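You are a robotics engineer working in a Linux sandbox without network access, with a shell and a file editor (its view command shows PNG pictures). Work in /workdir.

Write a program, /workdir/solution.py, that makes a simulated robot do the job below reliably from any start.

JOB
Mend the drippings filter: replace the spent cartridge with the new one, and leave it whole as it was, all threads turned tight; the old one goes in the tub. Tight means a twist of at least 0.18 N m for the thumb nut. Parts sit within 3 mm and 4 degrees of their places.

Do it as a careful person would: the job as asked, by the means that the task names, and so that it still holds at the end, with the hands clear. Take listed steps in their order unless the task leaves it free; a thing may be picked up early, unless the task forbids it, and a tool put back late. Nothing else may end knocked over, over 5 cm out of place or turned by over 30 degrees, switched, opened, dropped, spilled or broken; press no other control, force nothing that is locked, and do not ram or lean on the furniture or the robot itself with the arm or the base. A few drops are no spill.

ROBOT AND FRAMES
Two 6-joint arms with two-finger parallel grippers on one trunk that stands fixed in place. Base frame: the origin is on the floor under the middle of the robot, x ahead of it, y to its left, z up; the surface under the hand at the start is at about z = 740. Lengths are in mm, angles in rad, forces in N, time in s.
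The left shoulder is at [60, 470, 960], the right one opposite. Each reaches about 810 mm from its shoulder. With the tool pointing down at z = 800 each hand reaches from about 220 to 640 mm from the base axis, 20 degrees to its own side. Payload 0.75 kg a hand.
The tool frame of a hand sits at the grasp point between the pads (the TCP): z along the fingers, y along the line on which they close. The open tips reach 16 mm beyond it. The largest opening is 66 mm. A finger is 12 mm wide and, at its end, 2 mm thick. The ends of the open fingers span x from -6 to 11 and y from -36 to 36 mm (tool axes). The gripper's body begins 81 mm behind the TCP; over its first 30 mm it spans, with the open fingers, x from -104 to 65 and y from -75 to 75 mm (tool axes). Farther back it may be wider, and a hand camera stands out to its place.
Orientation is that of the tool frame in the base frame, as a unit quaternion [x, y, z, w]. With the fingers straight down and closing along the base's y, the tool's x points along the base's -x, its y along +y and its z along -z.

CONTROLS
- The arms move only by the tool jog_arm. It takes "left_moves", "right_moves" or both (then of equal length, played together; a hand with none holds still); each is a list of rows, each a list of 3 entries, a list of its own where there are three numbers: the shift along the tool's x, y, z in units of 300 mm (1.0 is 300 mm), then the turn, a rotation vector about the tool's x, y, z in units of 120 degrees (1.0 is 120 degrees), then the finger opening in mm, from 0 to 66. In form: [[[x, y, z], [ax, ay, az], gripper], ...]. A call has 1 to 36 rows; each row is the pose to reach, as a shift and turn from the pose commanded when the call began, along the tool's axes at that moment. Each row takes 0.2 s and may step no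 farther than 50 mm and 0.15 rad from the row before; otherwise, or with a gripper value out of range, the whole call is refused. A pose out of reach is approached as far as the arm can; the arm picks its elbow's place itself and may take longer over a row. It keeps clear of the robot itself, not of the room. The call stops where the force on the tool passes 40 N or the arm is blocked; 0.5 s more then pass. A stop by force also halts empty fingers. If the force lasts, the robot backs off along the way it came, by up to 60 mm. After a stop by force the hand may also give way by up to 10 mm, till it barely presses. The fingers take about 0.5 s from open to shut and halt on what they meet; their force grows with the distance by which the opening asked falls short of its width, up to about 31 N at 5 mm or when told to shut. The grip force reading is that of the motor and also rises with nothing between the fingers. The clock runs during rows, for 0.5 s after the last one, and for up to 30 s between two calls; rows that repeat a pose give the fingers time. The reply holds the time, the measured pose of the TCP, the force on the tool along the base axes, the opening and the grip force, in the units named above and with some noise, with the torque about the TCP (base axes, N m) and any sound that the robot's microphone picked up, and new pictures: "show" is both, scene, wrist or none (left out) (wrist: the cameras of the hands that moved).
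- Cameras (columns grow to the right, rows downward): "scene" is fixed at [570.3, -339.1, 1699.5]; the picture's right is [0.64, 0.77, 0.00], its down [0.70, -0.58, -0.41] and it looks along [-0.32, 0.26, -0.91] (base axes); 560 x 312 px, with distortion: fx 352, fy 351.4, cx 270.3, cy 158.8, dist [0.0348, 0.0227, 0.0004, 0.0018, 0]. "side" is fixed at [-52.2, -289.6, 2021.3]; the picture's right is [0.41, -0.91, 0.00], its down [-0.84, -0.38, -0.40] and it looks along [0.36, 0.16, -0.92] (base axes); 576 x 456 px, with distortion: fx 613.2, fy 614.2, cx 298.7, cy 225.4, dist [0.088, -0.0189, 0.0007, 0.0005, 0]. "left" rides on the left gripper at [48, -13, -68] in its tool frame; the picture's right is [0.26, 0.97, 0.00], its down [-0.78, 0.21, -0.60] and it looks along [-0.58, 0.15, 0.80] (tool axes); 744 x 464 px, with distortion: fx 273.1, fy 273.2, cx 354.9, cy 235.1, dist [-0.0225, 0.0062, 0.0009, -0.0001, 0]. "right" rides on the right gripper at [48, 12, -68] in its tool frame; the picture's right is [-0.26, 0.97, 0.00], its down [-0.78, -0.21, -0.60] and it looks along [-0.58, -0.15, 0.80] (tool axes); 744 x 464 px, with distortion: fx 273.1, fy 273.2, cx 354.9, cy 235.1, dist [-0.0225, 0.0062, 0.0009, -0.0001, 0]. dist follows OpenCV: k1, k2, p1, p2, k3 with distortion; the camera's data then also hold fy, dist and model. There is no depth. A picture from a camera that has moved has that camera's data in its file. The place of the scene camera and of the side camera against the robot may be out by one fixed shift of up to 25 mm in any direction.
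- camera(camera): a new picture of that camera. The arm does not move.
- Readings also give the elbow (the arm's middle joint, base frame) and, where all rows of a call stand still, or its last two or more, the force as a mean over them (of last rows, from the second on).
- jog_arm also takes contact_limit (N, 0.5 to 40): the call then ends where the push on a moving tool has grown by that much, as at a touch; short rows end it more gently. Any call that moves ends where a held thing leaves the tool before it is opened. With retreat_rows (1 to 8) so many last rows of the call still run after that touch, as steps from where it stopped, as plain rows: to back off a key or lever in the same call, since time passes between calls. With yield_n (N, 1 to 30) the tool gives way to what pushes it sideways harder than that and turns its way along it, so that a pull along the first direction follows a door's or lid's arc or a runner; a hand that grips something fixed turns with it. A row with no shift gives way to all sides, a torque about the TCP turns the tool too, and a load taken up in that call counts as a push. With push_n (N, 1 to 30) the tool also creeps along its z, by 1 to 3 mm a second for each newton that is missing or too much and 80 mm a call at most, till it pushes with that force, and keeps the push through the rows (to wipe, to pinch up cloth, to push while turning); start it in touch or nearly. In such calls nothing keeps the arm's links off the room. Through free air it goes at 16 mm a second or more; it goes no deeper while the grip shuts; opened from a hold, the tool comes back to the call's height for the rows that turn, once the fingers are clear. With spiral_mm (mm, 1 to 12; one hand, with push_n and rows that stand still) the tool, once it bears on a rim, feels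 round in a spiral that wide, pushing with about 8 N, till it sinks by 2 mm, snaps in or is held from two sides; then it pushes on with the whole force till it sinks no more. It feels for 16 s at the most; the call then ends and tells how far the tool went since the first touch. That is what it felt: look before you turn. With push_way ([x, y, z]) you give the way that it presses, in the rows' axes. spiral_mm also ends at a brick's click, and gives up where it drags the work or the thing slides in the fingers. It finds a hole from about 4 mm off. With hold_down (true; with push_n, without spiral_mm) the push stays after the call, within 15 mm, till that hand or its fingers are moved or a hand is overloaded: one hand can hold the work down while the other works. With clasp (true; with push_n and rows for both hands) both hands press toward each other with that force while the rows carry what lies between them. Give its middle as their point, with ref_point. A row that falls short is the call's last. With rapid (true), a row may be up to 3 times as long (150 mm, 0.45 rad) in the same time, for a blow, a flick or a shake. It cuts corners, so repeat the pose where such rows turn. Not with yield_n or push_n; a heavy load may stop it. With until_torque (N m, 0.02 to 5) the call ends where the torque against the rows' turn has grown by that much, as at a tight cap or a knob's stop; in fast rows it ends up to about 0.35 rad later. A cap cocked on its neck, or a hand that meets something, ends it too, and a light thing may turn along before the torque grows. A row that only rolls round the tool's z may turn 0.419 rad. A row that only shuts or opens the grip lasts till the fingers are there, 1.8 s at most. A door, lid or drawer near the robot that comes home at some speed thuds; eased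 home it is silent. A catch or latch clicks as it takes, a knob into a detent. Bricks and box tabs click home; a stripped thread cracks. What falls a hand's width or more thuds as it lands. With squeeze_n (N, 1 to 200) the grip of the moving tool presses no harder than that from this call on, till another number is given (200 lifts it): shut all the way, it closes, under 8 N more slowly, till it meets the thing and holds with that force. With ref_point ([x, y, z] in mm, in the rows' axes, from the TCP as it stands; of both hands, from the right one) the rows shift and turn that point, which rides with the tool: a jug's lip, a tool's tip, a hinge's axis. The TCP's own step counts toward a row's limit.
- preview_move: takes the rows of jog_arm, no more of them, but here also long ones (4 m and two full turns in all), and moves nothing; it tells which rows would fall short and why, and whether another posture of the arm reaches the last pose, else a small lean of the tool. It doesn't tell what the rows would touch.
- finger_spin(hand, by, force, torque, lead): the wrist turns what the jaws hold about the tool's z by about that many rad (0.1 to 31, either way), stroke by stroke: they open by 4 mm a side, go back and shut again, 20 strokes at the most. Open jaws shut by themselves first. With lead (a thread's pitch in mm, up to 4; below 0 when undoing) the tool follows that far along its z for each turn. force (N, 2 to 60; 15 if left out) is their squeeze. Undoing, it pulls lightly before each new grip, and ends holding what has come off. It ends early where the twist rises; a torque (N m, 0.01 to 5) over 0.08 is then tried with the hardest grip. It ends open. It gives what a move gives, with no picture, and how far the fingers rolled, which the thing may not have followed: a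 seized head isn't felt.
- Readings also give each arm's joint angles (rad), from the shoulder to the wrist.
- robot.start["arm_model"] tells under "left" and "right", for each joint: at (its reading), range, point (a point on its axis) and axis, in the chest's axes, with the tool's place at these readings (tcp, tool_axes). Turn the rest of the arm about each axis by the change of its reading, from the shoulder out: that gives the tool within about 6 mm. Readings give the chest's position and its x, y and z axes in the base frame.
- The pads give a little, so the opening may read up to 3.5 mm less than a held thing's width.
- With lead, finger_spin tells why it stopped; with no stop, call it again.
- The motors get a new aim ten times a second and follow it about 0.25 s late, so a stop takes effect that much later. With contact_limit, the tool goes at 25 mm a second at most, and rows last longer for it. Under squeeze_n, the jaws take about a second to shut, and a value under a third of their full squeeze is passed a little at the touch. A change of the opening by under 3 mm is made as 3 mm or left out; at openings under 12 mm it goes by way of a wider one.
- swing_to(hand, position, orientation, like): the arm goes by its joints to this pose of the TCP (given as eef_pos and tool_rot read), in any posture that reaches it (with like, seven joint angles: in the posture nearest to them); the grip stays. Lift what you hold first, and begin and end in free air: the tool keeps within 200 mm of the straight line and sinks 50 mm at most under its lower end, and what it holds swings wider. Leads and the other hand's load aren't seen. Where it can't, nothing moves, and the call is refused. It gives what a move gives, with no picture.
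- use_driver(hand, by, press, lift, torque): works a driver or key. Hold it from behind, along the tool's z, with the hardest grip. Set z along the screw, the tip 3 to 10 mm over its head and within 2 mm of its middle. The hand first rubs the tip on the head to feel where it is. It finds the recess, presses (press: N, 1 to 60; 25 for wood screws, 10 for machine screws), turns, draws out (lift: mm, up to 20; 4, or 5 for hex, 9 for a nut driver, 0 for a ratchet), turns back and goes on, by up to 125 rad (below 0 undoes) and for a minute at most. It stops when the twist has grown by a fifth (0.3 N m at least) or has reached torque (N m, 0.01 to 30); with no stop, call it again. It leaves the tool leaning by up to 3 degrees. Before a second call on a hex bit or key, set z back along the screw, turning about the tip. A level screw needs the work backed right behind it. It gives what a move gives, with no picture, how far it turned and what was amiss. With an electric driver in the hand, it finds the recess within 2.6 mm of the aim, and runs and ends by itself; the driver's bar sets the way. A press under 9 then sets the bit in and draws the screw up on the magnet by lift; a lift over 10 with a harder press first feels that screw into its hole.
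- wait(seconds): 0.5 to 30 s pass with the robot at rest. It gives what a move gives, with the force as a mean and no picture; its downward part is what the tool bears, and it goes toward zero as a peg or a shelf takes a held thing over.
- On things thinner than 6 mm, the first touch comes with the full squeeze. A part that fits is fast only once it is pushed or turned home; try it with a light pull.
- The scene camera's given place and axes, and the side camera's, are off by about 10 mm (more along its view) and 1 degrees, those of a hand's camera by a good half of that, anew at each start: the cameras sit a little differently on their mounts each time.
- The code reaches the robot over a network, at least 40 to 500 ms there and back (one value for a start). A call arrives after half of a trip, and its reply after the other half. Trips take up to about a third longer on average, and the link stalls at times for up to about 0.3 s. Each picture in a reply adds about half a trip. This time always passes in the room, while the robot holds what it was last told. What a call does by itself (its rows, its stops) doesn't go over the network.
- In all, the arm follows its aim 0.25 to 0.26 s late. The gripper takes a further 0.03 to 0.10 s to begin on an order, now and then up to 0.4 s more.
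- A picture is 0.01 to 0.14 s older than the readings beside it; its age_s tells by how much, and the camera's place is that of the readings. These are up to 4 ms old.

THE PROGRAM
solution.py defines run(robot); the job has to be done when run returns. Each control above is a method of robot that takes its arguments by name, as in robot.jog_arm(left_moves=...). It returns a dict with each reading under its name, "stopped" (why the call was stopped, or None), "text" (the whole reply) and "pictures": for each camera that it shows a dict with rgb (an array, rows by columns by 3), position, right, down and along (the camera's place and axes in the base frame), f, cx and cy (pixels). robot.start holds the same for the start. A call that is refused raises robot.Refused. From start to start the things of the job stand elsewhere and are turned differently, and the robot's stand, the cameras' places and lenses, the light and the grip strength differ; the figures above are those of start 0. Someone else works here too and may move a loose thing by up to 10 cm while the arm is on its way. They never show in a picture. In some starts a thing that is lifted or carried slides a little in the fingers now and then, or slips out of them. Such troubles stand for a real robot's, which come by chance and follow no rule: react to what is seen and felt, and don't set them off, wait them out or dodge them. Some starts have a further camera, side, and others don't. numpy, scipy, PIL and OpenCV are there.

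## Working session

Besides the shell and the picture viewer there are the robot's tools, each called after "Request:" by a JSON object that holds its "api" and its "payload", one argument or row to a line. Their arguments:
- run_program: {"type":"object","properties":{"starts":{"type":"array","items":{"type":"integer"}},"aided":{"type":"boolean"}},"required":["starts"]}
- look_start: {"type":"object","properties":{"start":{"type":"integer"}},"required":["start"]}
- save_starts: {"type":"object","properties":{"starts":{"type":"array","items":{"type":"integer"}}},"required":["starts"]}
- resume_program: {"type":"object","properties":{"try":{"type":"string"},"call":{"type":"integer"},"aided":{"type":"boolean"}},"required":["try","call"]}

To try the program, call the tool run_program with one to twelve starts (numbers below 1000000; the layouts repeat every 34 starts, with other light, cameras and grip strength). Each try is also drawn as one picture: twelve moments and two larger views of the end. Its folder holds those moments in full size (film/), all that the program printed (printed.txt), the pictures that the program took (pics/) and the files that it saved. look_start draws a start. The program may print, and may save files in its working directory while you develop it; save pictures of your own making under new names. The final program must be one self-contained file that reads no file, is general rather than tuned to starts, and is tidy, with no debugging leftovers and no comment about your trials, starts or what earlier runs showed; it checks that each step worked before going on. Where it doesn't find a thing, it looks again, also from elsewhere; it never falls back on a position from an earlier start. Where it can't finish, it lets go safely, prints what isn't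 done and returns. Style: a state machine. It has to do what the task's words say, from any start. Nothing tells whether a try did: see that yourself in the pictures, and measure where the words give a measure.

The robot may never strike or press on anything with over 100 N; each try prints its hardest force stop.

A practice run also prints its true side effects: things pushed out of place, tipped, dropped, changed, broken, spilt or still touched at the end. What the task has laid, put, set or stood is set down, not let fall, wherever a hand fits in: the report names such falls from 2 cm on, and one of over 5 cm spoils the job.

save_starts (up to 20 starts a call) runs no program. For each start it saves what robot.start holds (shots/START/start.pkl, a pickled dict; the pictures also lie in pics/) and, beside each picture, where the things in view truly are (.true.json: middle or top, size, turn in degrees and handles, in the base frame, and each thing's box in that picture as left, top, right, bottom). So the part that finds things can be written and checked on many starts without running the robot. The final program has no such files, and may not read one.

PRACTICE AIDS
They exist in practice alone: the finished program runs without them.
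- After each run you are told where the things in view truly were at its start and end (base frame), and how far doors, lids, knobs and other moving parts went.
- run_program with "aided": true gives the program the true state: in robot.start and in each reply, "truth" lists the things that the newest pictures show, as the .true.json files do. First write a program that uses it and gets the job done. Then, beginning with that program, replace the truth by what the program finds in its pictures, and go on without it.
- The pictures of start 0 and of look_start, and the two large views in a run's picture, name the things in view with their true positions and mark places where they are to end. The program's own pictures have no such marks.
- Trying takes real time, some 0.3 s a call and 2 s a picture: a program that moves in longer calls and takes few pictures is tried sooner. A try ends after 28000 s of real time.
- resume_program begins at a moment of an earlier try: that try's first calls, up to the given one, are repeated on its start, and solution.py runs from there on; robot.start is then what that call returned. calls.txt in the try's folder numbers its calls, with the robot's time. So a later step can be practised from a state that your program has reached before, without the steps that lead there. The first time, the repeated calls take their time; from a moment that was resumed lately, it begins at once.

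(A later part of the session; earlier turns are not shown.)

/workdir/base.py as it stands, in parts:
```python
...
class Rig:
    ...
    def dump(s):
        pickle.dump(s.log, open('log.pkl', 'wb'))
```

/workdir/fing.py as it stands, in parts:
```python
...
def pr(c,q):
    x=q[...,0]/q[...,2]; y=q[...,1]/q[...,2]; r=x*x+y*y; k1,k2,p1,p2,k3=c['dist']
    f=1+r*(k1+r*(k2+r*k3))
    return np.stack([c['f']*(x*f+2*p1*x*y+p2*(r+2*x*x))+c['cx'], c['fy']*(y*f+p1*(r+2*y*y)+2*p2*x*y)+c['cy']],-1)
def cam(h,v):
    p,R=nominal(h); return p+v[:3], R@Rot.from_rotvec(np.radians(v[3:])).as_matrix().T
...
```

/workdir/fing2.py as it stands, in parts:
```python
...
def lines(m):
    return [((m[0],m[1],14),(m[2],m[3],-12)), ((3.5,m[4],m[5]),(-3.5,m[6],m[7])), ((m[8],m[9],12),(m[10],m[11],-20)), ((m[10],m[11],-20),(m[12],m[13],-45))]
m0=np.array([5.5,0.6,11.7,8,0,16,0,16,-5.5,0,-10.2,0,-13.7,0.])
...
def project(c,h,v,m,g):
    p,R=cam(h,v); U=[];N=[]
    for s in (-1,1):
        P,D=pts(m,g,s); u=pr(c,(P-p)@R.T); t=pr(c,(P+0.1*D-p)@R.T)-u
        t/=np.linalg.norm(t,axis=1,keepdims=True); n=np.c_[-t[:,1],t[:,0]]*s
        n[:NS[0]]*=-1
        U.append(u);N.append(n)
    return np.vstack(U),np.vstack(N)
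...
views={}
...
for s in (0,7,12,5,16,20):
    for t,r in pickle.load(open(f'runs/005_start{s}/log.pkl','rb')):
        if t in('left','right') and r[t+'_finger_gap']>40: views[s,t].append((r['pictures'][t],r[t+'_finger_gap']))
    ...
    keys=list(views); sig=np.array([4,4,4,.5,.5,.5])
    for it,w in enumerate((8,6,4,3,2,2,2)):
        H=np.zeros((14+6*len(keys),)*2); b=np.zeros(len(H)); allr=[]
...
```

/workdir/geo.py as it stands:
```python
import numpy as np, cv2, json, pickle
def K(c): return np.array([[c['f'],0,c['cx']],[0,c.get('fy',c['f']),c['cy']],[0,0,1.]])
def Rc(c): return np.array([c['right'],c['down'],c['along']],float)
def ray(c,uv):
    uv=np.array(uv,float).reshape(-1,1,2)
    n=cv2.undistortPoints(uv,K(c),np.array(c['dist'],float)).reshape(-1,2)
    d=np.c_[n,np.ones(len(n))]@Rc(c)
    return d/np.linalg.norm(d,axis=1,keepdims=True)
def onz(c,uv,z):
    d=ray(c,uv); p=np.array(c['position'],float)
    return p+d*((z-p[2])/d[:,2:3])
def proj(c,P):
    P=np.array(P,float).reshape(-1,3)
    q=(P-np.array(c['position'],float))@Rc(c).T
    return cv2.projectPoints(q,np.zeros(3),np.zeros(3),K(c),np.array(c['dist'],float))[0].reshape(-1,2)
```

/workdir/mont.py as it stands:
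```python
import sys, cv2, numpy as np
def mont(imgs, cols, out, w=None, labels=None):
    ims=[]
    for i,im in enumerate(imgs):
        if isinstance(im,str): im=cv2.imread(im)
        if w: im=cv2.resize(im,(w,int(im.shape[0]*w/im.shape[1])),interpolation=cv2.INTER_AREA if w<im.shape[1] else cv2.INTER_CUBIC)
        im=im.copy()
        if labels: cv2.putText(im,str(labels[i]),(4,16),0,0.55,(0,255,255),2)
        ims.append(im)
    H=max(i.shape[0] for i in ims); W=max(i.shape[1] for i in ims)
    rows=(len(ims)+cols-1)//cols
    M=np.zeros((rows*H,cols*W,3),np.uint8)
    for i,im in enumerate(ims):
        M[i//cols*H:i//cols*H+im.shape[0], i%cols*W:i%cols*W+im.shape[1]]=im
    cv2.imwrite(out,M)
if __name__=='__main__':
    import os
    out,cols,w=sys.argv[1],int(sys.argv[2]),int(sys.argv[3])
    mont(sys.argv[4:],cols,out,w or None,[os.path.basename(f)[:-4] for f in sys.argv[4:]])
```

```bash
cd /workdir; python3 - <<'E'
import pickle
log=pickle.load(open('runs/005_start7/log.pkl','rb'))
print([ {k:(v if k!='pictures' else 0) for k,v in r.items()} for t,r in log if t=='left'][0])
E
sed -i "s/^    for t,r in pickle.load(open(f'runs\/005_start{s}\/log.pkl','rb')):/    last={}\n    for t,r in pickle.load(open(f'runs\/005_start{s}\/log.pkl','rb')):\n        last.update(r); r=dict(last)/" fing2.py
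python3 - <<'E'
import sys; sys.path.insert(0,'/workdir')
from fing2 import *
c,g,L=views[7,'left'][1]
u,n=project(c,'left',np.array([-3.9,3.3,-9,1.7,0,1.1]),m0,g)
print([(mc(L,[(u+4*n)[i:i+1,1],(u+4*n)[i:i+1,0]])-mc(L,[(u-4*n)[i:i+1,1],(u-4*n)[i:i+1,0]]))[0].round() for i in (5,22,35,50,63,80,95,110)])
E
```

```text
{'stopped': None, 'text': 'taken', 'taken': '', 'truth': [{'name': 'drippings crock', 'centre': [385.0, 102.0, 816.0], 'size': [127.0, 127.0, 152.0], 'yaw': -77.0, 'tilt': 0, 'foot_top_z': [740.0, 892.0]}, {'name': 'new cartridge', 'centre': [499.0, -94.0, 757.0], 'size': [53.0, 51.0, 34.0], 'yaw': -65.0, 'tilt': 0, 'foot_top_z': [740.0, 774.0]}, {'name': 'hopper sleeve', 'centre': [385.0, 102.0, 875.0], 'size': [109.0, 109.0, 110.0], 'yaw': -77.0, 'tilt': 0, 'foot_top_z': [820.0, 930.0]}, {'name': 'strainer basket', 'centre': [385.0, 102.0, 918.0], 'size': [117.0, 117.0, 28.0], 'yaw': -77.0, 'tilt': 0, 'foot_top_z': [904.0, 933.0]}, {'name': 'filter lid', 'centre': [385.0, 102.0, 945.0], 'size': [116.0, 116.0, 39.0], 'yaw': -77.0, 'tilt': 0, 'foot_top_z': [925.0, 965.0]}, {'name': 'scrap', 'top': [340.0, -158.0, 744.0], 'size': [124.0, 114.0], 'yaw': 133.0}, {'name': 'kit label', 'centre': [347.0, 650.0, 815.0], 'size': [76.0, 114.0, 0.0], 'yaw': -90.0, 'tilt': 0, 'foot_top_z': [814.0, 816.0]}, {'name': 'label feeder', 'centre': [373.0, 650.0, 777.0], 'size': [120.0, 118.0, 75.0], 'yaw': -90.0, 'tilt': 0, 'foot_top_z': [740.0, 815.0]}, {'name': 'tub', 'centre': [340.0, -158.0, 760.0], 'size': [130.0, 120.0, 40.0], 'yaw': 133.0, 'tilt': 0, 'foot_top_z': [740.0, 780.0]}, {'name': 'drippings filter leaflet', 'centre': [695.0, 94.0, 873.0], 'size': [420.0, 193.0, 265.0], 'yaw': -84.0, 'tilt': 0, 'foot_top_z': [740.0, 1005.0]}], 'pictures': 0}
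[np.float32(134.0), np.float32(73.0), np.float32(141.0), np.float32(118.0), np.float32(94.0), np.float32(94.0), np.float32(148.0), np.float32(86.0)]
```

```bash
cd /workdir; time python3 fing2.py
```

```text
0 1.699 4.48 10081 [  9.25   1.91  14.74  12.27   0.03  15.25  -0.08  15.06  -1.66   0.09 -11.82   2.64 -19.36   4.44]
1 0.307 1.35 10336 [  9.2    2.31  14.45  13.51  -0.12  15.26   0.21  14.52  -1.86   0.2  -13.37   3.38 -22.25   5.8 ]
2 0.109 0.39 10292 [  9.15   2.49  14.4   13.69  -0.19  15.17   0.34  14.53  -1.9    0.21 -13.52   3.44 -22.56   5.94]
3 0.094 0.35 10247 [  9.15   2.49  14.39  13.7   -0.22  14.98   0.42  14.68  -1.85   0.2  -13.5    3.44 -22.57   5.95]
4 0.089 0.33 10202 [  9.16   2.42  14.4   13.65  -0.24  14.65   0.47  14.77  -1.69   0.17 -13.36   3.42 -22.45   5.93]
5 0.09 0.33 10213 [  9.16   2.43  14.39  13.66  -0.26  14.55   0.5   14.98  -1.67   0.17 -13.33   3.41 -22.45   5.94]
6 0.084 0.32 10213 [  9.17   2.4   14.4   13.64  -0.27  14.48   0.51  15.07  -1.64   0.16 -13.32   3.41 -22.43   5.94]
left [-0.15 -0.52 -0.23 -0.19  0.05 -0.27] [5.18 3.91 5.57 0.5  0.32 0.69] [10.41 11.87 11.94  1.63  0.9   3.15]
right [ 0.15 -1.47  0.23 -0.06 -0.05 -0.21] [4.46 3.67 4.54 0.49 0.31 0.55] [11.43  9.53  8.38  1.33  0.71  1.64]
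0 [-4.95  1.92  4.93 -0.25  0.04 -0.44] [ 5.38 -1.37 -2.3   0.38  0.33  0.74]
7 [  0.81  -1.25 -10.2   -0.59  -0.22   0.33] [-6.79 -2.98  7.29 -0.13 -0.36  0.59]
12 [-1.78  0.91  0.59 -0.19 -0.52 -0.4 ] [-1.43  1.35  1.92  0.24 -0.09 -0.42]
real	1m44.529s
user	1m44.411s
sys	0m0.296s
```

```bash
cd /workdir; cat > tmp/t.py <<'E'
import sys; sys.path.insert(0,'/workdir')
from fing import *
np.set_printoptions(suppress=True,precision=1)
V,m=pickle.load(open('tmp/V.pkl','rb'))
log=pickle.load(open('runs/005_start7/log.pkl','rb'))
C=[r['pictures']['left'] for t,r in log if t=='left']
p,R=cam('left',V[7,'left']); c=C[0]
def tri(obs):
    f=lambda P:np.concatenate([pr(c,(np.array([P[0],s*(P[1]+g/2),P[2]])-p)@R.T)-u for s,g,u in obs])
    s=least_squares(f,[25,20,-30]); print(s.x,s.fun)
tri([(-1,44,(15,162)),(-1,22,(130,183)),(-1,0,(235,203))])
tri([(-1,22,(45,290)),(-1,0,(175,315))])
tri([(1,44,(722,362)),(1,22,(663,352)),(1,0,(593,337))])
tri([(1,66,(681,350)),(1,44,(618,342)),(1,22,(549,328)),(1,0,(466,310))])
tri([(1,66,(566,283)),(1,44,(523,274)),(1,22,(470,262)),(-1,66,(158,199)),(-1,44,(225,212))])
tri([(-1,22,(183,383)),(-1,0,(313,397))])
tri([(-1,22,(28,367)),(-1,0,(180,384))])
H=np.array([(9.6,0,16),(-1,0,16),(9.6,2.5,16),(-27,5,-56),(-27,34,-56),(16,17,-20),(20,4,-20)],float)
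H2=np.array([(x,y,z) for y in (3,31) for x,z in ((18,-20),(26,-24),(31,-31),(33,-40),(40,-62),(-27,-56))],float)
from mont import *
ims=[]
for c,g in zip(C,(66,44,22,0)):
    im=c['rgb'][:,:,::-1].copy()
    for s in(-1,1):
        for P in (H,H2):
            P=P.copy(); P[:,1]=s*(P[:,1]+g/2); q=(P-p)@R.T
            u=q[:,:2]/np.maximum(q[:,2:],3)*273+[355,235]
            cv2.polylines(im,[cv2.convexHull(u.astype(np.int32))],True,(0,0,255))
    ims.append(im)
mont(ims,2,'tmp/a.png',500)
E
python3 tmp/t.py
```

```text
[ 29.7  22.9 -50.9] [ 0.1 -1.9  0.6  0.5 -0.7  1.6]
[ 23.7  24.7 -61.8] [-0.4  2.9  0.4 -3.1]
[ 26.3  23.2 -59.2] [ 1.3 -1.3 -1.8 -1.5  0.5  2.7]
[ 26.4   5.6 -58.5] [ 1.4 -0.7 -0.  -3.3 -2.2 -0.8  0.8  4.2]
[ 20.    5.8 -40. ] [ 0.7 -1.5 -2.4 -1.8  0.9  0.3 -2.7  0.4  1.6  1.6]
[ 22.2  10.7 -67.3] [ 0. -0. -0.  0.]
[ 22.4  21.8 -67.4] [-0.   0.3  0.  -0.3]
```

View /workdir/tmp/a.png

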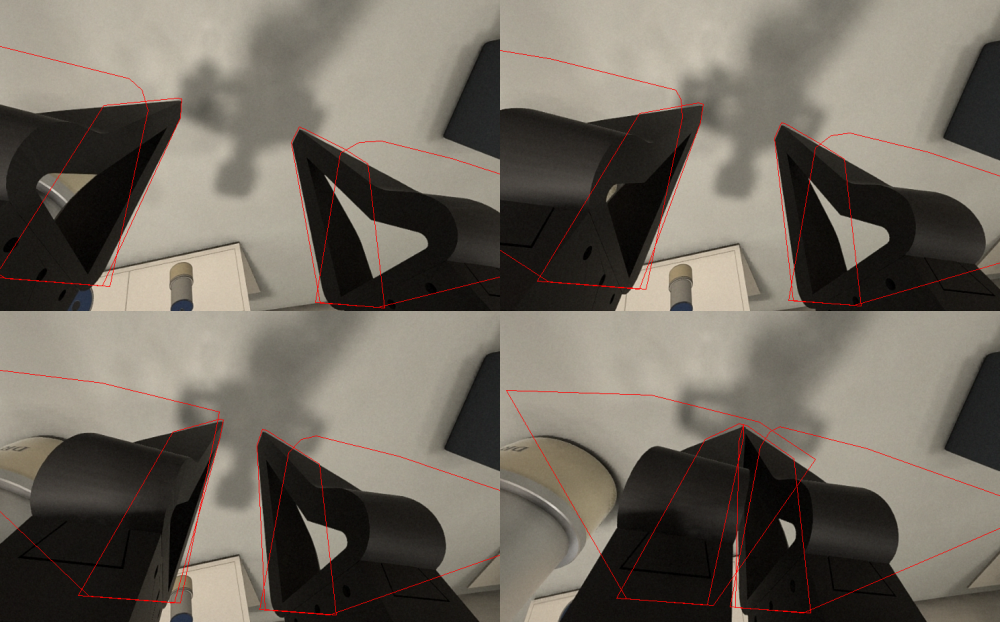

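```bash
cd /workdir; mkdir -p src; cat > src/10_vision.py <<'E'
import math
from dataclasses import dataclass

import cv2
import numpy as np
from scipy.optimize import least_squares
from scipy.spatial.transform import Rotation

UP = np.array([0.0, 0.0, 1.0])


# ------------------------------------------------------------------ geometry

def unit(v):
    v = np.asarray(v, float)
    return v / np.linalg.norm(v, axis=-1, keepdims=True)


def turn(vector):
    """Rotation matrix of a rotation vector."""
    return Rotation.from_rotvec(vector).as_matrix()


def turn_of(matrix):
    """Rotation vector of a rotation matrix."""
    return Rotation.from_matrix(matrix).as_rotvec()


def swing(a, b):
    """The least rotation that takes direction a to direction b."""
    axis = np.cross(a, b)
    size = np.linalg.norm(axis)
    return turn(axis / size * math.atan2(size, np.dot(a, b))) if size > 1e-9 else np.eye(3)


def degrees_between(a, b):
    return math.degrees(math.atan2(np.linalg.norm(np.cross(a, b)), np.dot(a, b)))


def across(axis):
    """Two unit vectors square to an axis and to each other."""
    u = unit(np.cross(axis, [1.0, 0, 0] if abs(axis[0]) < 0.8 else [0, 1.0, 0]))
    return u, np.cross(axis, u)


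@dataclass
class Frame:
    """A position and axes (as columns)."""
    p: np.ndarray
    R: np.ndarray

    def __matmul__(self, other):
        if isinstance(other, Axis):
            return Axis(self.p + self.R @ other.p, self.R @ other.a)
        return Frame(self.p + self.R @ other.p, self.R @ other.R)

    def inverse(self):
        return Frame(-self.R.T @ self.p, self.R.T)

    def shifted(self, by):
        return Frame(self.p + np.asarray(by, float), self.R)


@dataclass
class Axis:
    """Where a round part is: the middle of its foot and its upward direction."""
    p: np.ndarray
    a: np.ndarray

    def at(self, height):
        return self.p + height * self.a

    def raised(self, height):
        return Axis(self.at(height), self.a)


# ------------------------------------------------------------------ pictures

class View:
    """A picture with its lens, taken from a given frame (columns: right, down, along)."""

    def __init__(self, picture, frame=None):
        self.rgb = np.ascontiguousarray(picture["rgb"])
        self.height, self.width = self.rgb.shape[:2]
        self.focal = np.array([picture["f"], picture.get("fy", picture["f"])], float)
        self.centre = np.array([picture["cx"], picture["cy"]], float)
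        self.dist = np.array(picture.get("dist", np.zeros(5)), float)
        if frame is None:
            axes = np.array([picture["right"], picture["down"], picture["along"]], float).T
            frame = Frame(np.array(picture["position"], float), turn(turn_of(axes)))
        self.frame = frame
        self.hidden = np.zeros((self.height, self.width), np.uint8)
        light = np.percentile(self.rgb, 80)
        self.tone = np.sqrt(cv2.GaussianBlur(self.rgb.astype(np.float32), (0, 0), 0.7) / light + 0.04)
        self.tone = self.tone.astype(np.float32)
        self._slopes = {}

    def project(self, points):
        q = (np.asarray(points, float) - self.frame.p) @ self.frame.R
        depth = np.maximum(q[..., 2], 1.0)
        x, y = np.clip(q[..., 0] / depth, -3, 3), np.clip(q[..., 1] / depth, -3, 3)
        k1, k2, p1, p2, k3 = self.dist
        s = x * x + y * y
        gain = 1 + s * (k1 + s * (k2 + s * k3))
        return np.stack([x * gain + 2 * p1 * x * y + p2 * (s + 2 * x * x),
                         y * gain + 2 * p2 * x * y + p1 * (s + 2 * y * y)], -1) * self.focal + self.centre

    def rays(self, pixels):
        lens = np.array([[self.focal[0], 0, self.centre[0]], [0, self.focal[1], self.centre[1]], [0, 0, 1]])
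        flat = cv2.undistortPoints(np.asarray(pixels, float).reshape(-1, 1, 2), lens, self.dist).reshape(-1, 2)
        return unit(np.c_[flat, np.ones(len(flat))] @ self.frame.R.T)

    def on_level(self, pixels, z):
        rays = self.rays(pixels)
        return self.frame.p + rays * ((z - self.frame.p[2]) / np.minimum(rays[:, 2:], -1e-3))

    def shows(self, pixels, margin=3):
        u, v = np.round(pixels[..., 0]).astype(int), np.round(pixels[..., 1]).astype(int)
        inside = (u >= margin) & (u < self.width - margin) & (v >= margin) & (v < self.height - margin)
        return inside & (self.hidden[np.clip(v, 0, self.height - 1), np.clip(u, 0, self.width - 1)] == 0)

    def hide(self, corners, grow=5):
        """Marks the outline of a convex body as not showing the scene."""
        outline = cv2.convexHull(np.round(self.project(corners)).astype(np.int32))
        cv2.fillConvexPoly(self.hidden, outline, 1)
        cv2.polylines(self.hidden, [outline], True, 1, grow)

    @staticmethod
    def sample(image, pixels):
        flat = pixels.reshape(-1, 2).astype(np.float32)
        count = len(flat)
        flat = np.resize(flat, ((count // 1000 + 1) * 1000, 2)).reshape(-1, 1000, 2)
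        found = cv2.remap(image, flat, None, cv2.INTER_LINEAR, borderMode=cv2.BORDER_REPLICATE)
        return found.reshape((-1,) + image.shape[2:])[:count].reshape(pixels.shape[:-1] + image.shape[2:])

    def slopes(self, blur):
        """Structure tensor of the colour slopes: xx, xy, yy."""
        if blur not in self._slopes:
            gx = cv2.Sobel(self.tone, cv2.CV_32F, 1, 0, scale=0.125)
            gy = cv2.Sobel(self.tone, cv2.CV_32F, 0, 1, scale=0.125)
            tensor = np.dstack([(gx * gx).mean(2), (gx * gy).mean(2), (gy * gy).mean(2)])
            size = tensor[..., 0] + tensor[..., 2]
            tensor = tensor / (size + EDGE_SLOPE ** 2)[..., None]
            tensor[self.hidden > 0] = 0
            self._slopes[blur] = cv2.GaussianBlur(tensor, (0, 0), blur) if blur else tensor
        return self._slopes[blur]

    def edge_score(self, pixels, normals, blur):
        """How much of an edge square to each normal lies at each pixel, from -1 to 1."""
        t = self.sample(self.slopes(blur), pixels)
        nx, ny = normals[..., 0], normals[..., 1]
        return (t[..., 0] - t[..., 2]) * (nx * nx - ny * ny) + 4 * t[..., 1] * nx * ny

    def find_edges(self, pixels, normals, reach, brighter=False):
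        """Offset and slope of the likeliest edge along each normal."""
        steps = np.arange(-reach - 1, reach + 1.01, 0.5)
        profile = self.sample(self.tone, pixels[:, None] + normals[:, None] * steps[:, None])
        change = profile[:, 2:] - profile[:, :-2]
        slope = change.mean(2) if brighter else np.sqrt((change ** 2).mean(2))
        low, mid, high = slope[:, :-2], slope[:, 1:-1], slope[:, 2:]
        steps = steps[2:-2]
        merit = (mid >= low) * (mid > high) * np.sqrt(np.maximum(mid, 0)) * np.exp(-0.5 * (steps / reach * 1.3) ** 2)
        best = (np.arange(len(pixels)), merit.argmax(1))
        shift = 0.25 * (low[best] - high[best]) / np.minimum(low[best] - 2 * mid[best] + high[best], -1e-6)
        return steps[best[1]] + np.clip(shift, -0.5, 0.5), mid[best] * (merit[best] > 0)

    def normals(self, points, tangents):
        pixels = self.project(points)
        along = unit(self.project(points + 0.1 * tangents) - pixels + 1e-9)
        return pixels, np.stack([-along[..., 1], along[..., 0]], -1)


EDGE_SLOPE = 0.015

# ------------------------------------------------- the fingers in a hand's camera

# Straight outline edges of the finger on the tool's +y side (y counts from its pad).
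FINGER_EDGES = (((14.4, 13.64, -12), (9.17, 2.4, 14), 20),
                ((7.5, -0.3, 14.5), (1.0, 0.3, 14.9), 6),
                ((-1.64, 0.16, 12), (-13.32, 3.41, -20), 20),
                ((-13.32, 3.41, -20), (-22.43, 5.94, -45), 12))
FINGER_BODIES = (np.array([(9.2, 0, 15.5), (-0.6, 0, 15.5), (9.2, 2.2, 15.5), (20, 5.5, -40), (20, 25, -40),
                           (-26, 6, -55), (-26, 25, -55)], float),
                 np.array([(x, y, z) for y in (5.5, 25) for x, z in
                           ((20, -40), (26, -44), (30, -51), (29, -58), (23, -64), (22, -70), (-26, -55))], float))


def finger_points(points, gap, side):
    return (points + [0, gap / 2, 0]) * [1, side, 1]


def finger_outline(gap):
    """Points of both fingers' outlines with tangents that leave the finger on one side."""
    points, tangents = [], []
    for side in (-1, 1):
        for start, end, count in FINGER_EDGES:
            points.append(finger_points(np.linspace(start, end, count), gap, side))
            tangents.append(np.tile(unit(np.subtract(end, start)) * [side, 1, side], (count, 1)))
    return np.vstack(points), np.vstack(tangents)


def find_mount(nominal, shots):
    """The camera's true frame on its gripper, from pictures of the fingers at known openings."""
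    views = [(View(picture, nominal), finger_outline(gap)) for picture, gap in shots]

    def mount(v):
        return Frame(nominal.p + v[:3], turn(np.radians(v[3:])) @ nominal.R)

    view, (points, tangents) = views[0]
    grey = cv2.GaussianBlur(view.tone.mean(2), (0, 0), 2)
    grid = np.mgrid[-15:15.1:1.5, -15:15.1:1.5, -15:15.1:1.5].reshape(3, -1).T
    pixels, normals = view.normals(points[::2] - grid[:, None], tangents[::2])
    contrast = view.sample(grey, pixels + 3 * normals) - view.sample(grey, pixels - 3 * normals)
    v = np.r_[grid[np.clip(contrast, 0, 0.25).sum(1).argmax()], 0, 0, 0]
    for reach in (8, 5, 3, 2, 2):
        found = []
        for view, (points, tangents) in views:
            view.frame = mount(v)
            pixels, normals = view.normals(points, tangents)
            offset, slope = view.find_edges(pixels, normals, reach, brighter=True)
            good = (slope > 0.02) & view.shows(pixels)
            found.append((view, points[good], (pixels + normals * offset[:, None])[good], normals[good]))

        def misses(v):
            out = []
            for view, points, edges, normals in found:
                view.frame = mount(v)
                out.append(((view.project(points) - edges) * normals).sum(1) / 0.4)
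            return np.concatenate(out + [v / [6, 6, 6, 0.5, 0.5, 0.5]])

        v = least_squares(misses, v, loss="cauchy", f_scale=reach / 2).x
    return mount(v), np.sum(np.abs(misses(v)[:-6]) < 2) / sum(len(outline[0]) for _, outline in views)


# ------------------------------------------------------------------ round parts

@dataclass(frozen=True)
class Shape:
    """A turned part. Edges: (radius, height); walls: (radius, foot, top); solids: (bore, radius, foot, top)."""
    edges: tuple
    walls: tuple = ()
    solids: tuple = ()

    def raised(self, by):
        return Shape(tuple((r, z + by) for r, z in self.edges),
                     tuple((r, a + by, b + by) for r, a, b in self.walls),
                     tuple((i, r, a + by, b + by) for i, r, a, b in self.solids))

    def __add__(self, other):
        return Shape(self.edges + other.edges, self.walls + other.walls, self.solids + other.solids)

    def covers(self, place, points, eye, grow=0.0):
        """Which points this shape hides from an eye."""
        start, way = points - place.p, eye - points
        z0, dz = start @ place.a, way @ place.a
        dz = np.where(np.abs(dz) < 1e-6, 1e-6, dz)
        flat0, flat = start - z0[:, None] * place.a, way - dz[:, None] * place.a
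        nearest = -(flat0 * flat).sum(1) / ((flat * flat).sum(1) + 1e-9)
        covered = np.zeros(len(points), bool)
        for bore, radius, foot, top in self.solids:
            ends = np.array([(foot - grow - z0) / dz, (top + grow - z0) / dz])
            first, last = np.maximum(ends.min(0), 0), np.minimum(ends.max(0), 1)
            r_first, r_last, r_least = (np.linalg.norm(flat0 + t[:, None] * flat, axis=1)
                                        for t in (first, last, np.clip(nearest, first, last)))
            covered |= (first < last) & (r_least < radius + grow) & (np.maximum(r_first, r_last) > bore - grow)
        return covered

    def outline(self, place, view, others=(), spacing=4.0):
        """Points and tangents of the edges that a view shows."""
        u, v = across(place.a)
        to_eye = view.frame.p - place.p
        step = spacing * np.linalg.norm(view.frame.p - place.at(self.edges[0][1])) / view.focal[0]
        points, tangents = [], []
        for radius, z in self.edges:
            angle = np.linspace(0, 2 * np.pi, int(np.clip(2 * np.pi * radius / step, 20, 160)), endpoint=False)
            cos, sin = np.cos(angle)[:, None], np.sin(angle)[:, None]
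            points.append(place.at(z) + radius * (cos * u + sin * v))
            tangents.append(cos * v - sin * u)
        flat = to_eye - (to_eye @ place.a) * place.a
        distance = np.linalg.norm(flat)
        for radius, foot, top in self.walls:
            if distance > 1.1 * radius:
                cos = radius / distance
                slant = distance / np.linalg.norm(to_eye - foot * place.a)
                heights = np.linspace(foot, top, int(np.clip((top - foot) * slant / step, 2, 40)) + 2)[1:-1]
                for side in (-1, 1):
                    out = cos * unit(flat) + side * math.sqrt(1 - cos * cos) * np.cross(place.a, unit(flat))
                    points.append(place.p + radius * out + heights[:, None] * place.a)
                    tangents.append(np.tile(place.a, (len(heights), 1)))
        points, tangents = np.vstack(points), np.vstack(tangents)
        seen = ~self.covers(place, points, view.frame.p, -0.3) & ((points - view.frame.p) @ view.frame.R[:, 2] > 15)
        for shape, other in others:
            seen &= ~shape.covers(other, points, view.frame.p, 1.0)
        return points[seen], tangents[seen]


@dataclass
class Fit:
    place: Axis
    share: float
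    count: int
    spread: np.ndarray = None


def refine(shape, place, views, expected, loose, tilt, others=(), reaches=(5, 3, 2, 1.5)):
    """Pulls a part's place onto the edges. It is expected within loose mm and tilt degrees of a place."""
    pivot = shape.edges[0][1]
    firm = np.r_[np.ones(3) / loose, np.ones(2) / math.radians(tilt)]
    for reach in reaches:
        u, v = across(place.a)
        middle = place.at(pivot)
        rows, misses, weights, count = [], [], [], 0
        for view in views:
            points, tangents = shape.outline(place, view, others)
            pixels, normals = view.normals(points, tangents)
            seen = view.shows(pixels)
            if seen.sum() < 4:
                continue
            points, pixels, normals = points[seen], pixels[seen], normals[seen]
            offset, slope = view.find_edges(pixels, normals, reach)
            moves = list(np.eye(3)) + [np.cross(u, points - middle), np.cross(v, points - middle)]
            rows.append(np.array([((view.project(points + 1e-3 * m) - pixels) * normals).sum(1) * 1e3 for m in moves]).T)
            misses.append(offset)
            aligned = view.edge_score(pixels + normals * offset[:, None], normals, 0.8) > 0.08
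            weights.append(slope ** 2 / (slope ** 2 + EDGE_SLOPE ** 2) * aligned)
            count += len(points)
        if count < 8:
            return Fit(place, 0.0, 0)
        rows, misses, weights = np.vstack(rows), np.concatenate(misses), np.concatenate(weights)
        lean = np.cross(place.a, expected.a)
        pull = np.r_[expected.at(pivot) - middle, lean @ u, lean @ v]
        step = np.zeros(5)
        for scale in (reach, reach / 2, reach / 3, reach / 3):
            trust = weights / (1 + ((misses - rows @ step) / scale) ** 2) ** 2
            normal = rows.T @ (rows * trust[:, None]) + np.diag(firm ** 2)
            step = np.linalg.solve(normal, rows.T @ (trust * misses) + firm ** 2 * pull)
        axis = turn(step[3] * u + step[4] * v) @ place.a
        place = Axis(middle + step[:3] - pivot * axis, axis)
    agreeing = weights / (1 + ((misses - rows @ step) / 0.8) ** 4)
    return Fit(place, float(agreeing.mean()), count, np.sqrt(np.diag(np.linalg.inv(normal))))


def locate(shape, expected, view, within, tilt, others=(), tries=5):
    """Searches a view for a part that lies within so many mm (level, up) of the expected place."""
    within = np.broadcast_to(np.asarray(within, float), 2)
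    pivot = expected.at(shape.edges[0][1])
    pixel = np.linalg.norm(pivot - view.frame.p) / view.focal[0]
    step = max(2.0 * pixel, within[0] / 16)
    level = np.arange(-math.floor(within[0] / step), math.floor(within[0] / step) + 1) * step
    lifts = np.linspace(-within[1], within[1], 2 * min(round(within[1] / step / 1.5), 5) + 1) * (within[1] > step)
    u, v = across(expected.a)
    grid = np.array([a * u + b * v + c * expected.a for a in level for b in level for c in lifts
                     if math.hypot(a, b) <= within[0] + step / 2])
    points, tangents = shape.outline(expected, view, others)
    if len(points) < 8:
        return Fit(expected, 0.0, 0)
    pick = slice(None, None, max(1, len(points) // 140))
    _, normals = view.normals(points[pick], tangents[pick])
    pixels = view.project(points[pick] + grid[:, None])
    seen = view.shows(pixels)
    score = (view.edge_score(pixels, normals, round(0.6 * step / pixel, 1)) * seen).sum(1) / (seen.sum(1) + 0.3 * seen.shape[1])
    fits = []
    for _ in range(tries):
        best = score.argmax()
        if score[best] < 0:
            break
        guess = Axis(expected.p + grid[best], expected.a)
        fits.append(refine(shape, guess, [view], expected, np.r_[within[0], within[0], within[1]], tilt, others,
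                           (max(5, 1.5 * step / pixel), 4, 3, 2, 1.5)))
        score[np.linalg.norm(grid - grid[best], axis=1) < 2.6 * step] = -1
    most = max([fit.count for fit in fits] + [1])
    return max(fits, key=lambda fit: fit.share * min(1, fit.count / most / 0.7), default=Fit(expected, 0.0, 0))
E
cat > dev.py <<'E'
import pickle, glob, json, sys
exec(open('/workdir/src/10_vision.py').read())
np.set_printoptions(suppress=True,linewidth=170,precision=2)
from mont import mont
def nominal(h):
    s = 1 if h=='right' else -1
    R=np.array([[-s*0.2565,0.9665,0],[-0.7755,-s*0.2058,-0.597],[-0.577,-s*0.1531,0.8022]])
    return Frame(np.array([47.7,s*12.5,-67.8]), turn(turn_of(R.T)))
def readframe(r,h): return Frame(np.array(r[h+'_eef_pos'],float), Rotation.from_quat(r[h+'_tool_rot']).as_matrix())
def hidefingers(view,tool,gap):
    for s in(-1,1):
        for b in FINGER_BODIES: view.hide(finger_points(b,gap,s)@tool.R.T+tool.p)
def draw(view,items,scale=2,crop=None,gamma=0.7):
    im=np.clip(255*(view.rgb[:,:,::-1]/255.)**gamma,0,255).astype(np.uint8)
    im=cv2.resize(im,None,fx=scale,fy=scale,interpolation=cv2.INTER_CUBIC)
    for it in items:
        shape,place=it[:2]
        P,_=shape.outline(place,view,it[2] if len(it)>2 else ())
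        u=view.project(P); u=u[view.shows(u)]
        for x,y in (u+0.5)*scale-0.5: cv2.circle(im,(int(round(x*4)),int(round(y*4))),3,(0,255,0),-1,cv2.LINE_AA,2)
    if crop is not None:
        c=(view.project(crop[0])*scale).astype(int); r=crop[1]*scale
        im=cv2.copyMakeBorder(im,2000,2000,2000,2000,cv2.BORDER_CONSTANT)[c[1]+2000-r:c[1]+2000+r,c[0]+2000-r:c[0]+2000+r]
    return im
E
cat > tmp/t.py <<'E'
import sys; sys.path.insert(0,'/workdir')
from dev import *
import time
V,m=pickle.load(open('tmp/V.pkl','rb'))
D=[]
for s in range(34):
    st=pickle.load(open(f'shots/{s}/start.pkl','rb'))
    for h in('left','right'):
        t=time.time(); X,q=find_mount(nominal(h),[(st['pictures'][h],st[h+'_finger_gap'])])
        D.append(np.r_[X.p-nominal(h).p-V[s,h][:3],np.degrees(turn_of(X.R@nominal(h).R.T))-V[s,h][3:],q])
        if s<2 or q<0.8 or abs(D[-1]).max()>1.5: print(s,h,D[-1],time.time()-t)
print(np.mean(D,0),np.std(D,0))
E
python3 tmp/t.py
```

```text
0 left [-0.01  0.07  0.15  0.04 -0.02  0.01  0.98] 0.20922374725341797
0 right [-0.04  0.02  0.37  0.01 -0.04  0.02  0.98] 0.15098190307617188
1 left [-0.12  0.    0.24 -0.04  0.06  0.01  0.97] 0.13848471641540527
1 right [-0.03 -0.04  0.42 -0.   -0.02 -0.01  0.97] 0.1436445713043213
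2 right [ 1.35  5.6  -5.62  0.73  0.04  1.75  0.97] 0.19675660133361816
8 right [ 2.49  6.57 -7.97  0.89  0.06  2.17  0.97] 0.13890433311462402
15 right [ 1.88  5.29 -6.77  0.6   0.02  1.49  0.97] 0.16573047637939453
19 right [-2.12  1.87  7.13  0.19 -0.02  0.57  0.9 ] 0.14029335975646973
22 right [ 1.73  6.3  -6.39  0.82  0.05  2.09  0.92] 0.14845752716064453
28 left [  6.61   7.09 -13.07   1.14  -0.21   3.09   0.93] 0.15381407737731934
30 left [  5.9    3.4  -16.56   0.61  -0.13   1.46   0.99] 0.22058916091918945
31 right [ 1.82  5.62 -6.62  0.68  0.02  1.69  0.97] 0.1411757469177246
32 left [-1.24 -1.27  4.38 -0.13 -0.   -0.33  0.98] 0.14626812934875488
[ 0.24  0.61 -0.49  0.08 -0.01  0.21  0.96] [1.2  1.78 3.28 0.25 0.04 0.62 0.03]
```

```bash
cd /workdir; cat > tmp/t2.py <<'E'
import sys; sys.path.insert(0,'/workdir')
from dev import *
V,m=pickle.load(open('tmp/V.pkl','rb'))
for s in range(34):
    st=pickle.load(open(f'shots/{s}/start.pkl','rb'))
    for h in('left','right'):
        X,q=find_mount(nominal(h),[(st['pictures'][h],st[h+'_finger_gap'])])
        V[s,h]=np.r_[X.p-nominal(h).p,np.degrees(turn_of(X.R@nominal(h).R.T))]
pickle.dump((V,m),open('tmp/V.pkl','wb'))
E
python3 tmp/t2.py; sed -i 's/(8,6,4,3,2,2,2)/(3,3,2,2,2,2,2,2)/; s/(3.5,m\[4\],m\[5\]),(-3.5,m\[6\],m\[7\])/(7.5,m[4],m[5]),(1.5,m[6],m[7])/' fing2.py; python3 fing2.py | tail -7
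```

```text
6 0.077 0.28 10432 [  9.07   2.69  14.31  13.9   -0.    15.62  -0.11  15.41  -2.22   0.25 -13.89   3.5  -22.99   6.01]
7 0.077 0.28 10432 [  9.08   2.69  14.31  13.9   -0.    15.62  -0.11  15.41  -2.22   0.25 -13.89   3.5  -22.99   6.01]
left [-0.09 -0.27 -0.2  -0.15  0.04 -0.16] [5.33 3.47 5.91 0.43 0.31 0.46] [11.88  9.11 11.45  1.02  0.82  1.88]
right [ 0.09 -0.54  0.2   0.06 -0.04  0.08] [4.8  3.63 5.48 0.39 0.3  0.4 ] [13.77  9.45 12.32  1.04  0.68  0.9 ]
0 [-5.24  1.9   5.71 -0.26  0.07 -0.45] [ 5.14 -1.39 -1.48  0.39  0.31  0.72]
7 [ 0.59 -1.28 -9.35 -0.6  -0.27  0.32] [-7.06 -2.97  8.08 -0.12 -0.36  0.59]
12 [-2.06  0.9   1.39 -0.19 -0.52 -0.4 ] [-1.7   1.36  2.69  0.25 -0.09 -0.42]
```

```bash
cd /workdir; python3 - <<'E'
import re
s=open('src/10_vision.py').read()
a=s.index('FINGER_EDGES = '); b=s.index('FINGER_BODIES = ')
s=s[:a]+'''FINGER_EDGES = (((14.31, 13.9, -12), (9.08, 2.69, 14), 20),
                ((7.5, 0, 15.62), (1.0, -0.1, 15.41), 10),
                ((-2.22, 0.25, 12), (-13.89, 3.5, -20), 20),
                ((-13.89, 3.5, -20), (-22.99, 6.01, -45), 12))
'''+s[b:]
s=s.replace("(9.2, 0, 15.5), (-0.6, 0, 15.5), (9.2, 2.2, 15.5)","(9, 0, 15.8), (-1, 0, 15.8), (9, 2.2, 15.8)")
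open('src/10_vision.py','w').write(s)
E
python3 tmp/t.py | tail -4
cat > tmp/t3.py <<'E'
import sys; sys.path.insert(0,'/workdir')
from dev import *
st=pickle.load(open('shots/0/start.pkl','rb'))
X={h:find_mount(nominal(h),[(st['pictures'][h],66)])[0] for h in('left','right')}
log=[r for t,r in pickle.load(open('runs/004_start0/log.pkl','rb')) if r['pictures']]
LID=Shape(((58,8),(14,40)),(),((0,14,30,40),(0,57,0,8)))
ims=[]
for r in log[12:16]:
    h=list(r['pictures'])[0]; T=readframe(r,h); v=View(r['pictures'][h],T@X[h]); hidefingers(v,T,66)
    print((T.inverse()@View(r['pictures'][h]).frame).p)
    f=locate(LID,Axis(np.array([397,43,925.]),UP),v,(30,20),5); print(f)
    ims.append(draw(v,[(LID,f.place)],3,(f.place.at(0),130)))
mont(ims,2,'tmp/a.png')
E
python3 tmp/t3.py
```

```text
1 right [-0.02 -0.06  0.27 -0.03 -0.01 -0.01  1.  ] 0.1438601016998291
2 left [  5.55   5.47 -13.62   0.87  -0.2    2.11   0.91] 0.1389451026916504
28 right [ 2.48  5.62 -8.63  0.63  0.06  1.51  0.95] 0.12248015403747559
[ 0.06  0.19 -0.12  0.03  0.03  0.06  0.98] [0.74 0.93 1.96 0.13 0.04 0.31 0.03]
[ 47.52 -11.36 -67.9 ]
Fit(place=Axis(p=array([401.1 ,  34.16, 928.42]), a=array([-0.06,  0.03,  1.  ])), share=0.7819671550764576, count=68, spread=array([1.02, 1.41, 1.  , 0.01, 0.01]))
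[ 47.35 -11.61 -67.83]
Fit(place=Axis(p=array([395.95,  36.54, 927.9 ]), a=array([-0.03,  0.03,  1.  ])), share=0.8571993122595188, count=160, spread=array([0.1 , 0.11, 0.22, 0.  , 0.  ]))
[ 47.36 -11.46 -67.84]
Fit(place=Axis(p=array([419.72,   4.39, 936.9 ]), a=array([-0.04,  0.03,  1.  ])), share=0.8959977216787767, count=53, spread=array([2.5 , 3.2 , 0.6 , 0.01, 0.01]))
[ 47.51 -11.8  -67.69]
Fit(place=Axis(p=array([390.74,  42.02, 918.38]), a=array([-0.  , -0.01,  1.  ])), share=0.8049851567730484, count=65, spread=array([0.47, 0.68, 0.49, 0.  , 0.01]))
```

View /workdir/tmp/a.png

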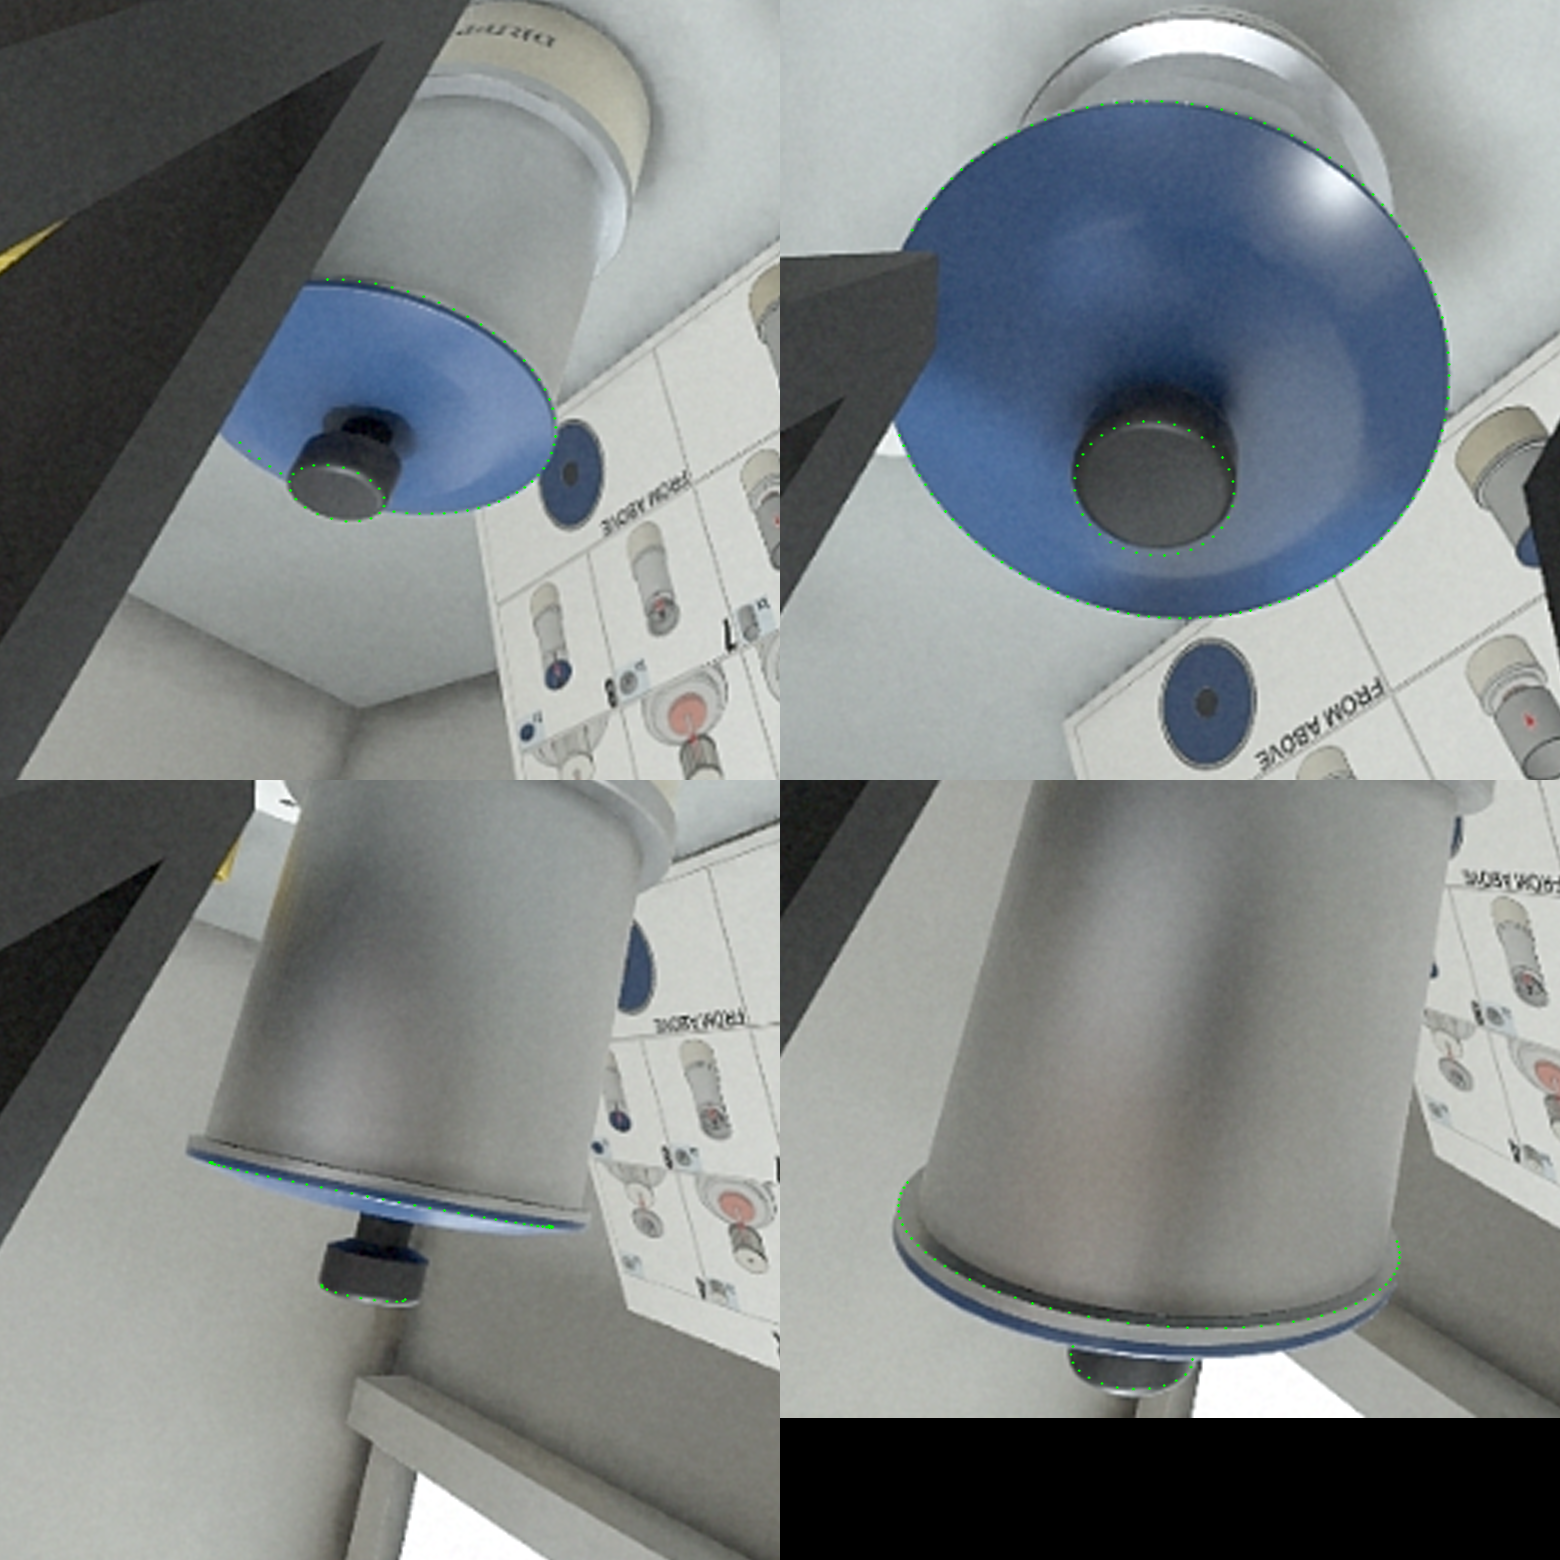

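```bash
cd /workdir; cat > tmp/t4.py <<'E'
import sys; sys.path.insert(0,'/workdir')
from dev import *
st=pickle.load(open('shots/0/start.pkl','rb'))
np.set_printoptions(precision=3)
def fk(M,q):
    R=np.eye(3);p=np.zeros(3)
    for j in range(7):
        if j==2: continue
        a=np.array(M['axis'][j]);c=np.array(M['point'][j]); Q=turn(a*(q[j]-M['at'][j]))
        p=p+R@(c-Q@c); R=R@Q
    return Frame(p+R@M['tcp']+[0,0,960],R@np.array(M['tool_axes']).T)
log=[r for t,r in pickle.load(open('runs/004_start0/log.pkl','rb'))]
for r in log[::2]:
    o=[]
    for h in('left','right'):
        F=fk(st['arm_model'][h],r[h+'_joint angles']); T=readframe(r,h)
        o+=list(F.p-T.p)+list(np.degrees(turn_of(F.R@T.R.T)))
    print(np.round(o,1))
for s in (0,1,5):
  st=pickle.load(open(f'shots/{s}/start.pkl','rb'))
  for h in('left','right'):
    M=st['arm_model'][h]; F=fk(M,[0]*7); print(h,F.p,F.R.round(2).tolist()); P=np.array(M['point']); print(np.linalg.norm(P[3]-P[1]),np.linalg.norm(P[5]-P[3]),np.linalg.norm(P[5]-M['tcp']),P[1])
    print(fk(M,[0,0,0,np.pi/2,0,0,0]).p)
print(log[-1].keys())
E
python3 tmp/t4.py
```

```text
[-0.2  0.2  0.   0.1  0.  -0.   0.1 -0.  -0.4 -0.1 -0.   0.1]
[-0.1  0.1  0.2 -0.  -0.1 -0.1  0.3 -0.2  0.   0.   0.  -0. ]
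[-0.  -0.1 -0.1  0.  -0.  -0.1 -0.3 -0.1 -0.8 -0.   0.1 -0. ]
[-0.1  0.4  0.1  0.   0.   0.  -0.  -0.3 -0.9 -0.2  0.1  0. ]
[ 0.2  0.4 -0.   0.   0.   0.   0.3 -0.4 -0.7 -0.1  0.1 -0. ]
[-0.3 -0.6 -0.1  0.  -0.  -0.1 -0.2 -0.   0.2 -0.   0.1  0. ]
[ 0.3  0.5 -0.2 -0.1 -0.1  0.   0.2  0.3  0.3  0.1 -0.  -0. ]
[ 0.3  0.4  0.2  0.  -0.   0.1  0.1  0.3 -0.2  0.1  0.  -0. ]
[ 0.1  0.1 -0.3 -0.   0.1  0.1  0.   0.3 -0.3 -0.   0.1  0. ]
[ 0.   0.   0.3 -0.1  0.  -0.1  0.1 -0.3 -0.5 -0.1  0.1 -0.1]
[-0.1 -0.   0.2  0.  -0.1 -0.   0.  -0.2 -0.1 -0.1  0.  -0.1]
[-0.4 -0.1  0.2 -0.1 -0.1  0.   0.  -0.2  0.3  0.  -0.1 -0.1]
[-0.1 -0.  -0.1 -0.  -0.  -0.  -0.2  0.2  0.1  0.   0.   0.1]
left [ 119.513  470.055 1759.671] [[1.0, 0.0, -0.0], [-0.0, 1.0, 0.0], [0.0, -0.0, 1.0]]
305.8729474798319 299.9426278473935 199.71061564173297 [ 60. 470.   0.]
[ 619.215  469.995 1260.049]
right [ 119.556 -470.094 1759.712] [[1.0, -0.0, -0.0], [0.0, 1.0, 0.0], [0.0, -0.0, 1.0]]
305.88842737181153 299.97034853465107 199.71251838580375 [  60. -470.    0.]
[ 619.264 -470.149 1260.075]
left [ 119.503  470.013 1759.809] [[1.0, 0.0, -0.0], [-0.0, 1.0, -0.0], [0.0, 0.0, 1.0]]
305.85548875244984 300.0802226072222 199.7230332235118 [ 60. 470.   0.]
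[ 619.336  470.001 1260.022]
right [ 119.583 -470.043 1759.705] [[1.0, -0.0, -0.0], [0.0, 1.0, 0.0], [0.0, -0.0, 1.0]]
305.84002354172026 300.0101998266059 199.71084096763502 [  60. -470.    0.]
[ 619.286 -470.024 1259.956]
left [ 119.489  469.986 1759.685] [[1.0, 0.0, -0.0], [-0.0, 1.0, -0.0], [0.0, 0.0, 1.0]]
305.85450789550254 299.9755990076526 199.714646433355 [ 60. 470.   0.]
[ 619.275  470.009 1260.09 ]
right [ 119.629 -470.072 1759.728] [[1.0, -0.0, -0.0], [0.0, 1.0, 0.0], [0.0, -0.0, 1.0]]
305.9033344048411 299.9690984084861 199.71286888931323 [  60. -470.    0.]
[ 619.258 -470.043 1259.996]
dict_keys(['stopped', 'text', 'time_s', 'left_eef_pos', 'left_tool_rot', 'left_wrist_force', 'left_ft_torque', 'left_finger_gap', 'left_grasp_force', 'left_joint angles', 'left_elbow', 'right_eef_pos', 'right_tool_rot', 'right_wrist_force', 'right_ft_torque', 'right_finger_gap', 'right_grasp_force', 'right_joint angles', 'right_elbow', "right joints allow a turn about the tool's z of", 'chest position', 'chest axes', 'truth', 'pictures'])
```

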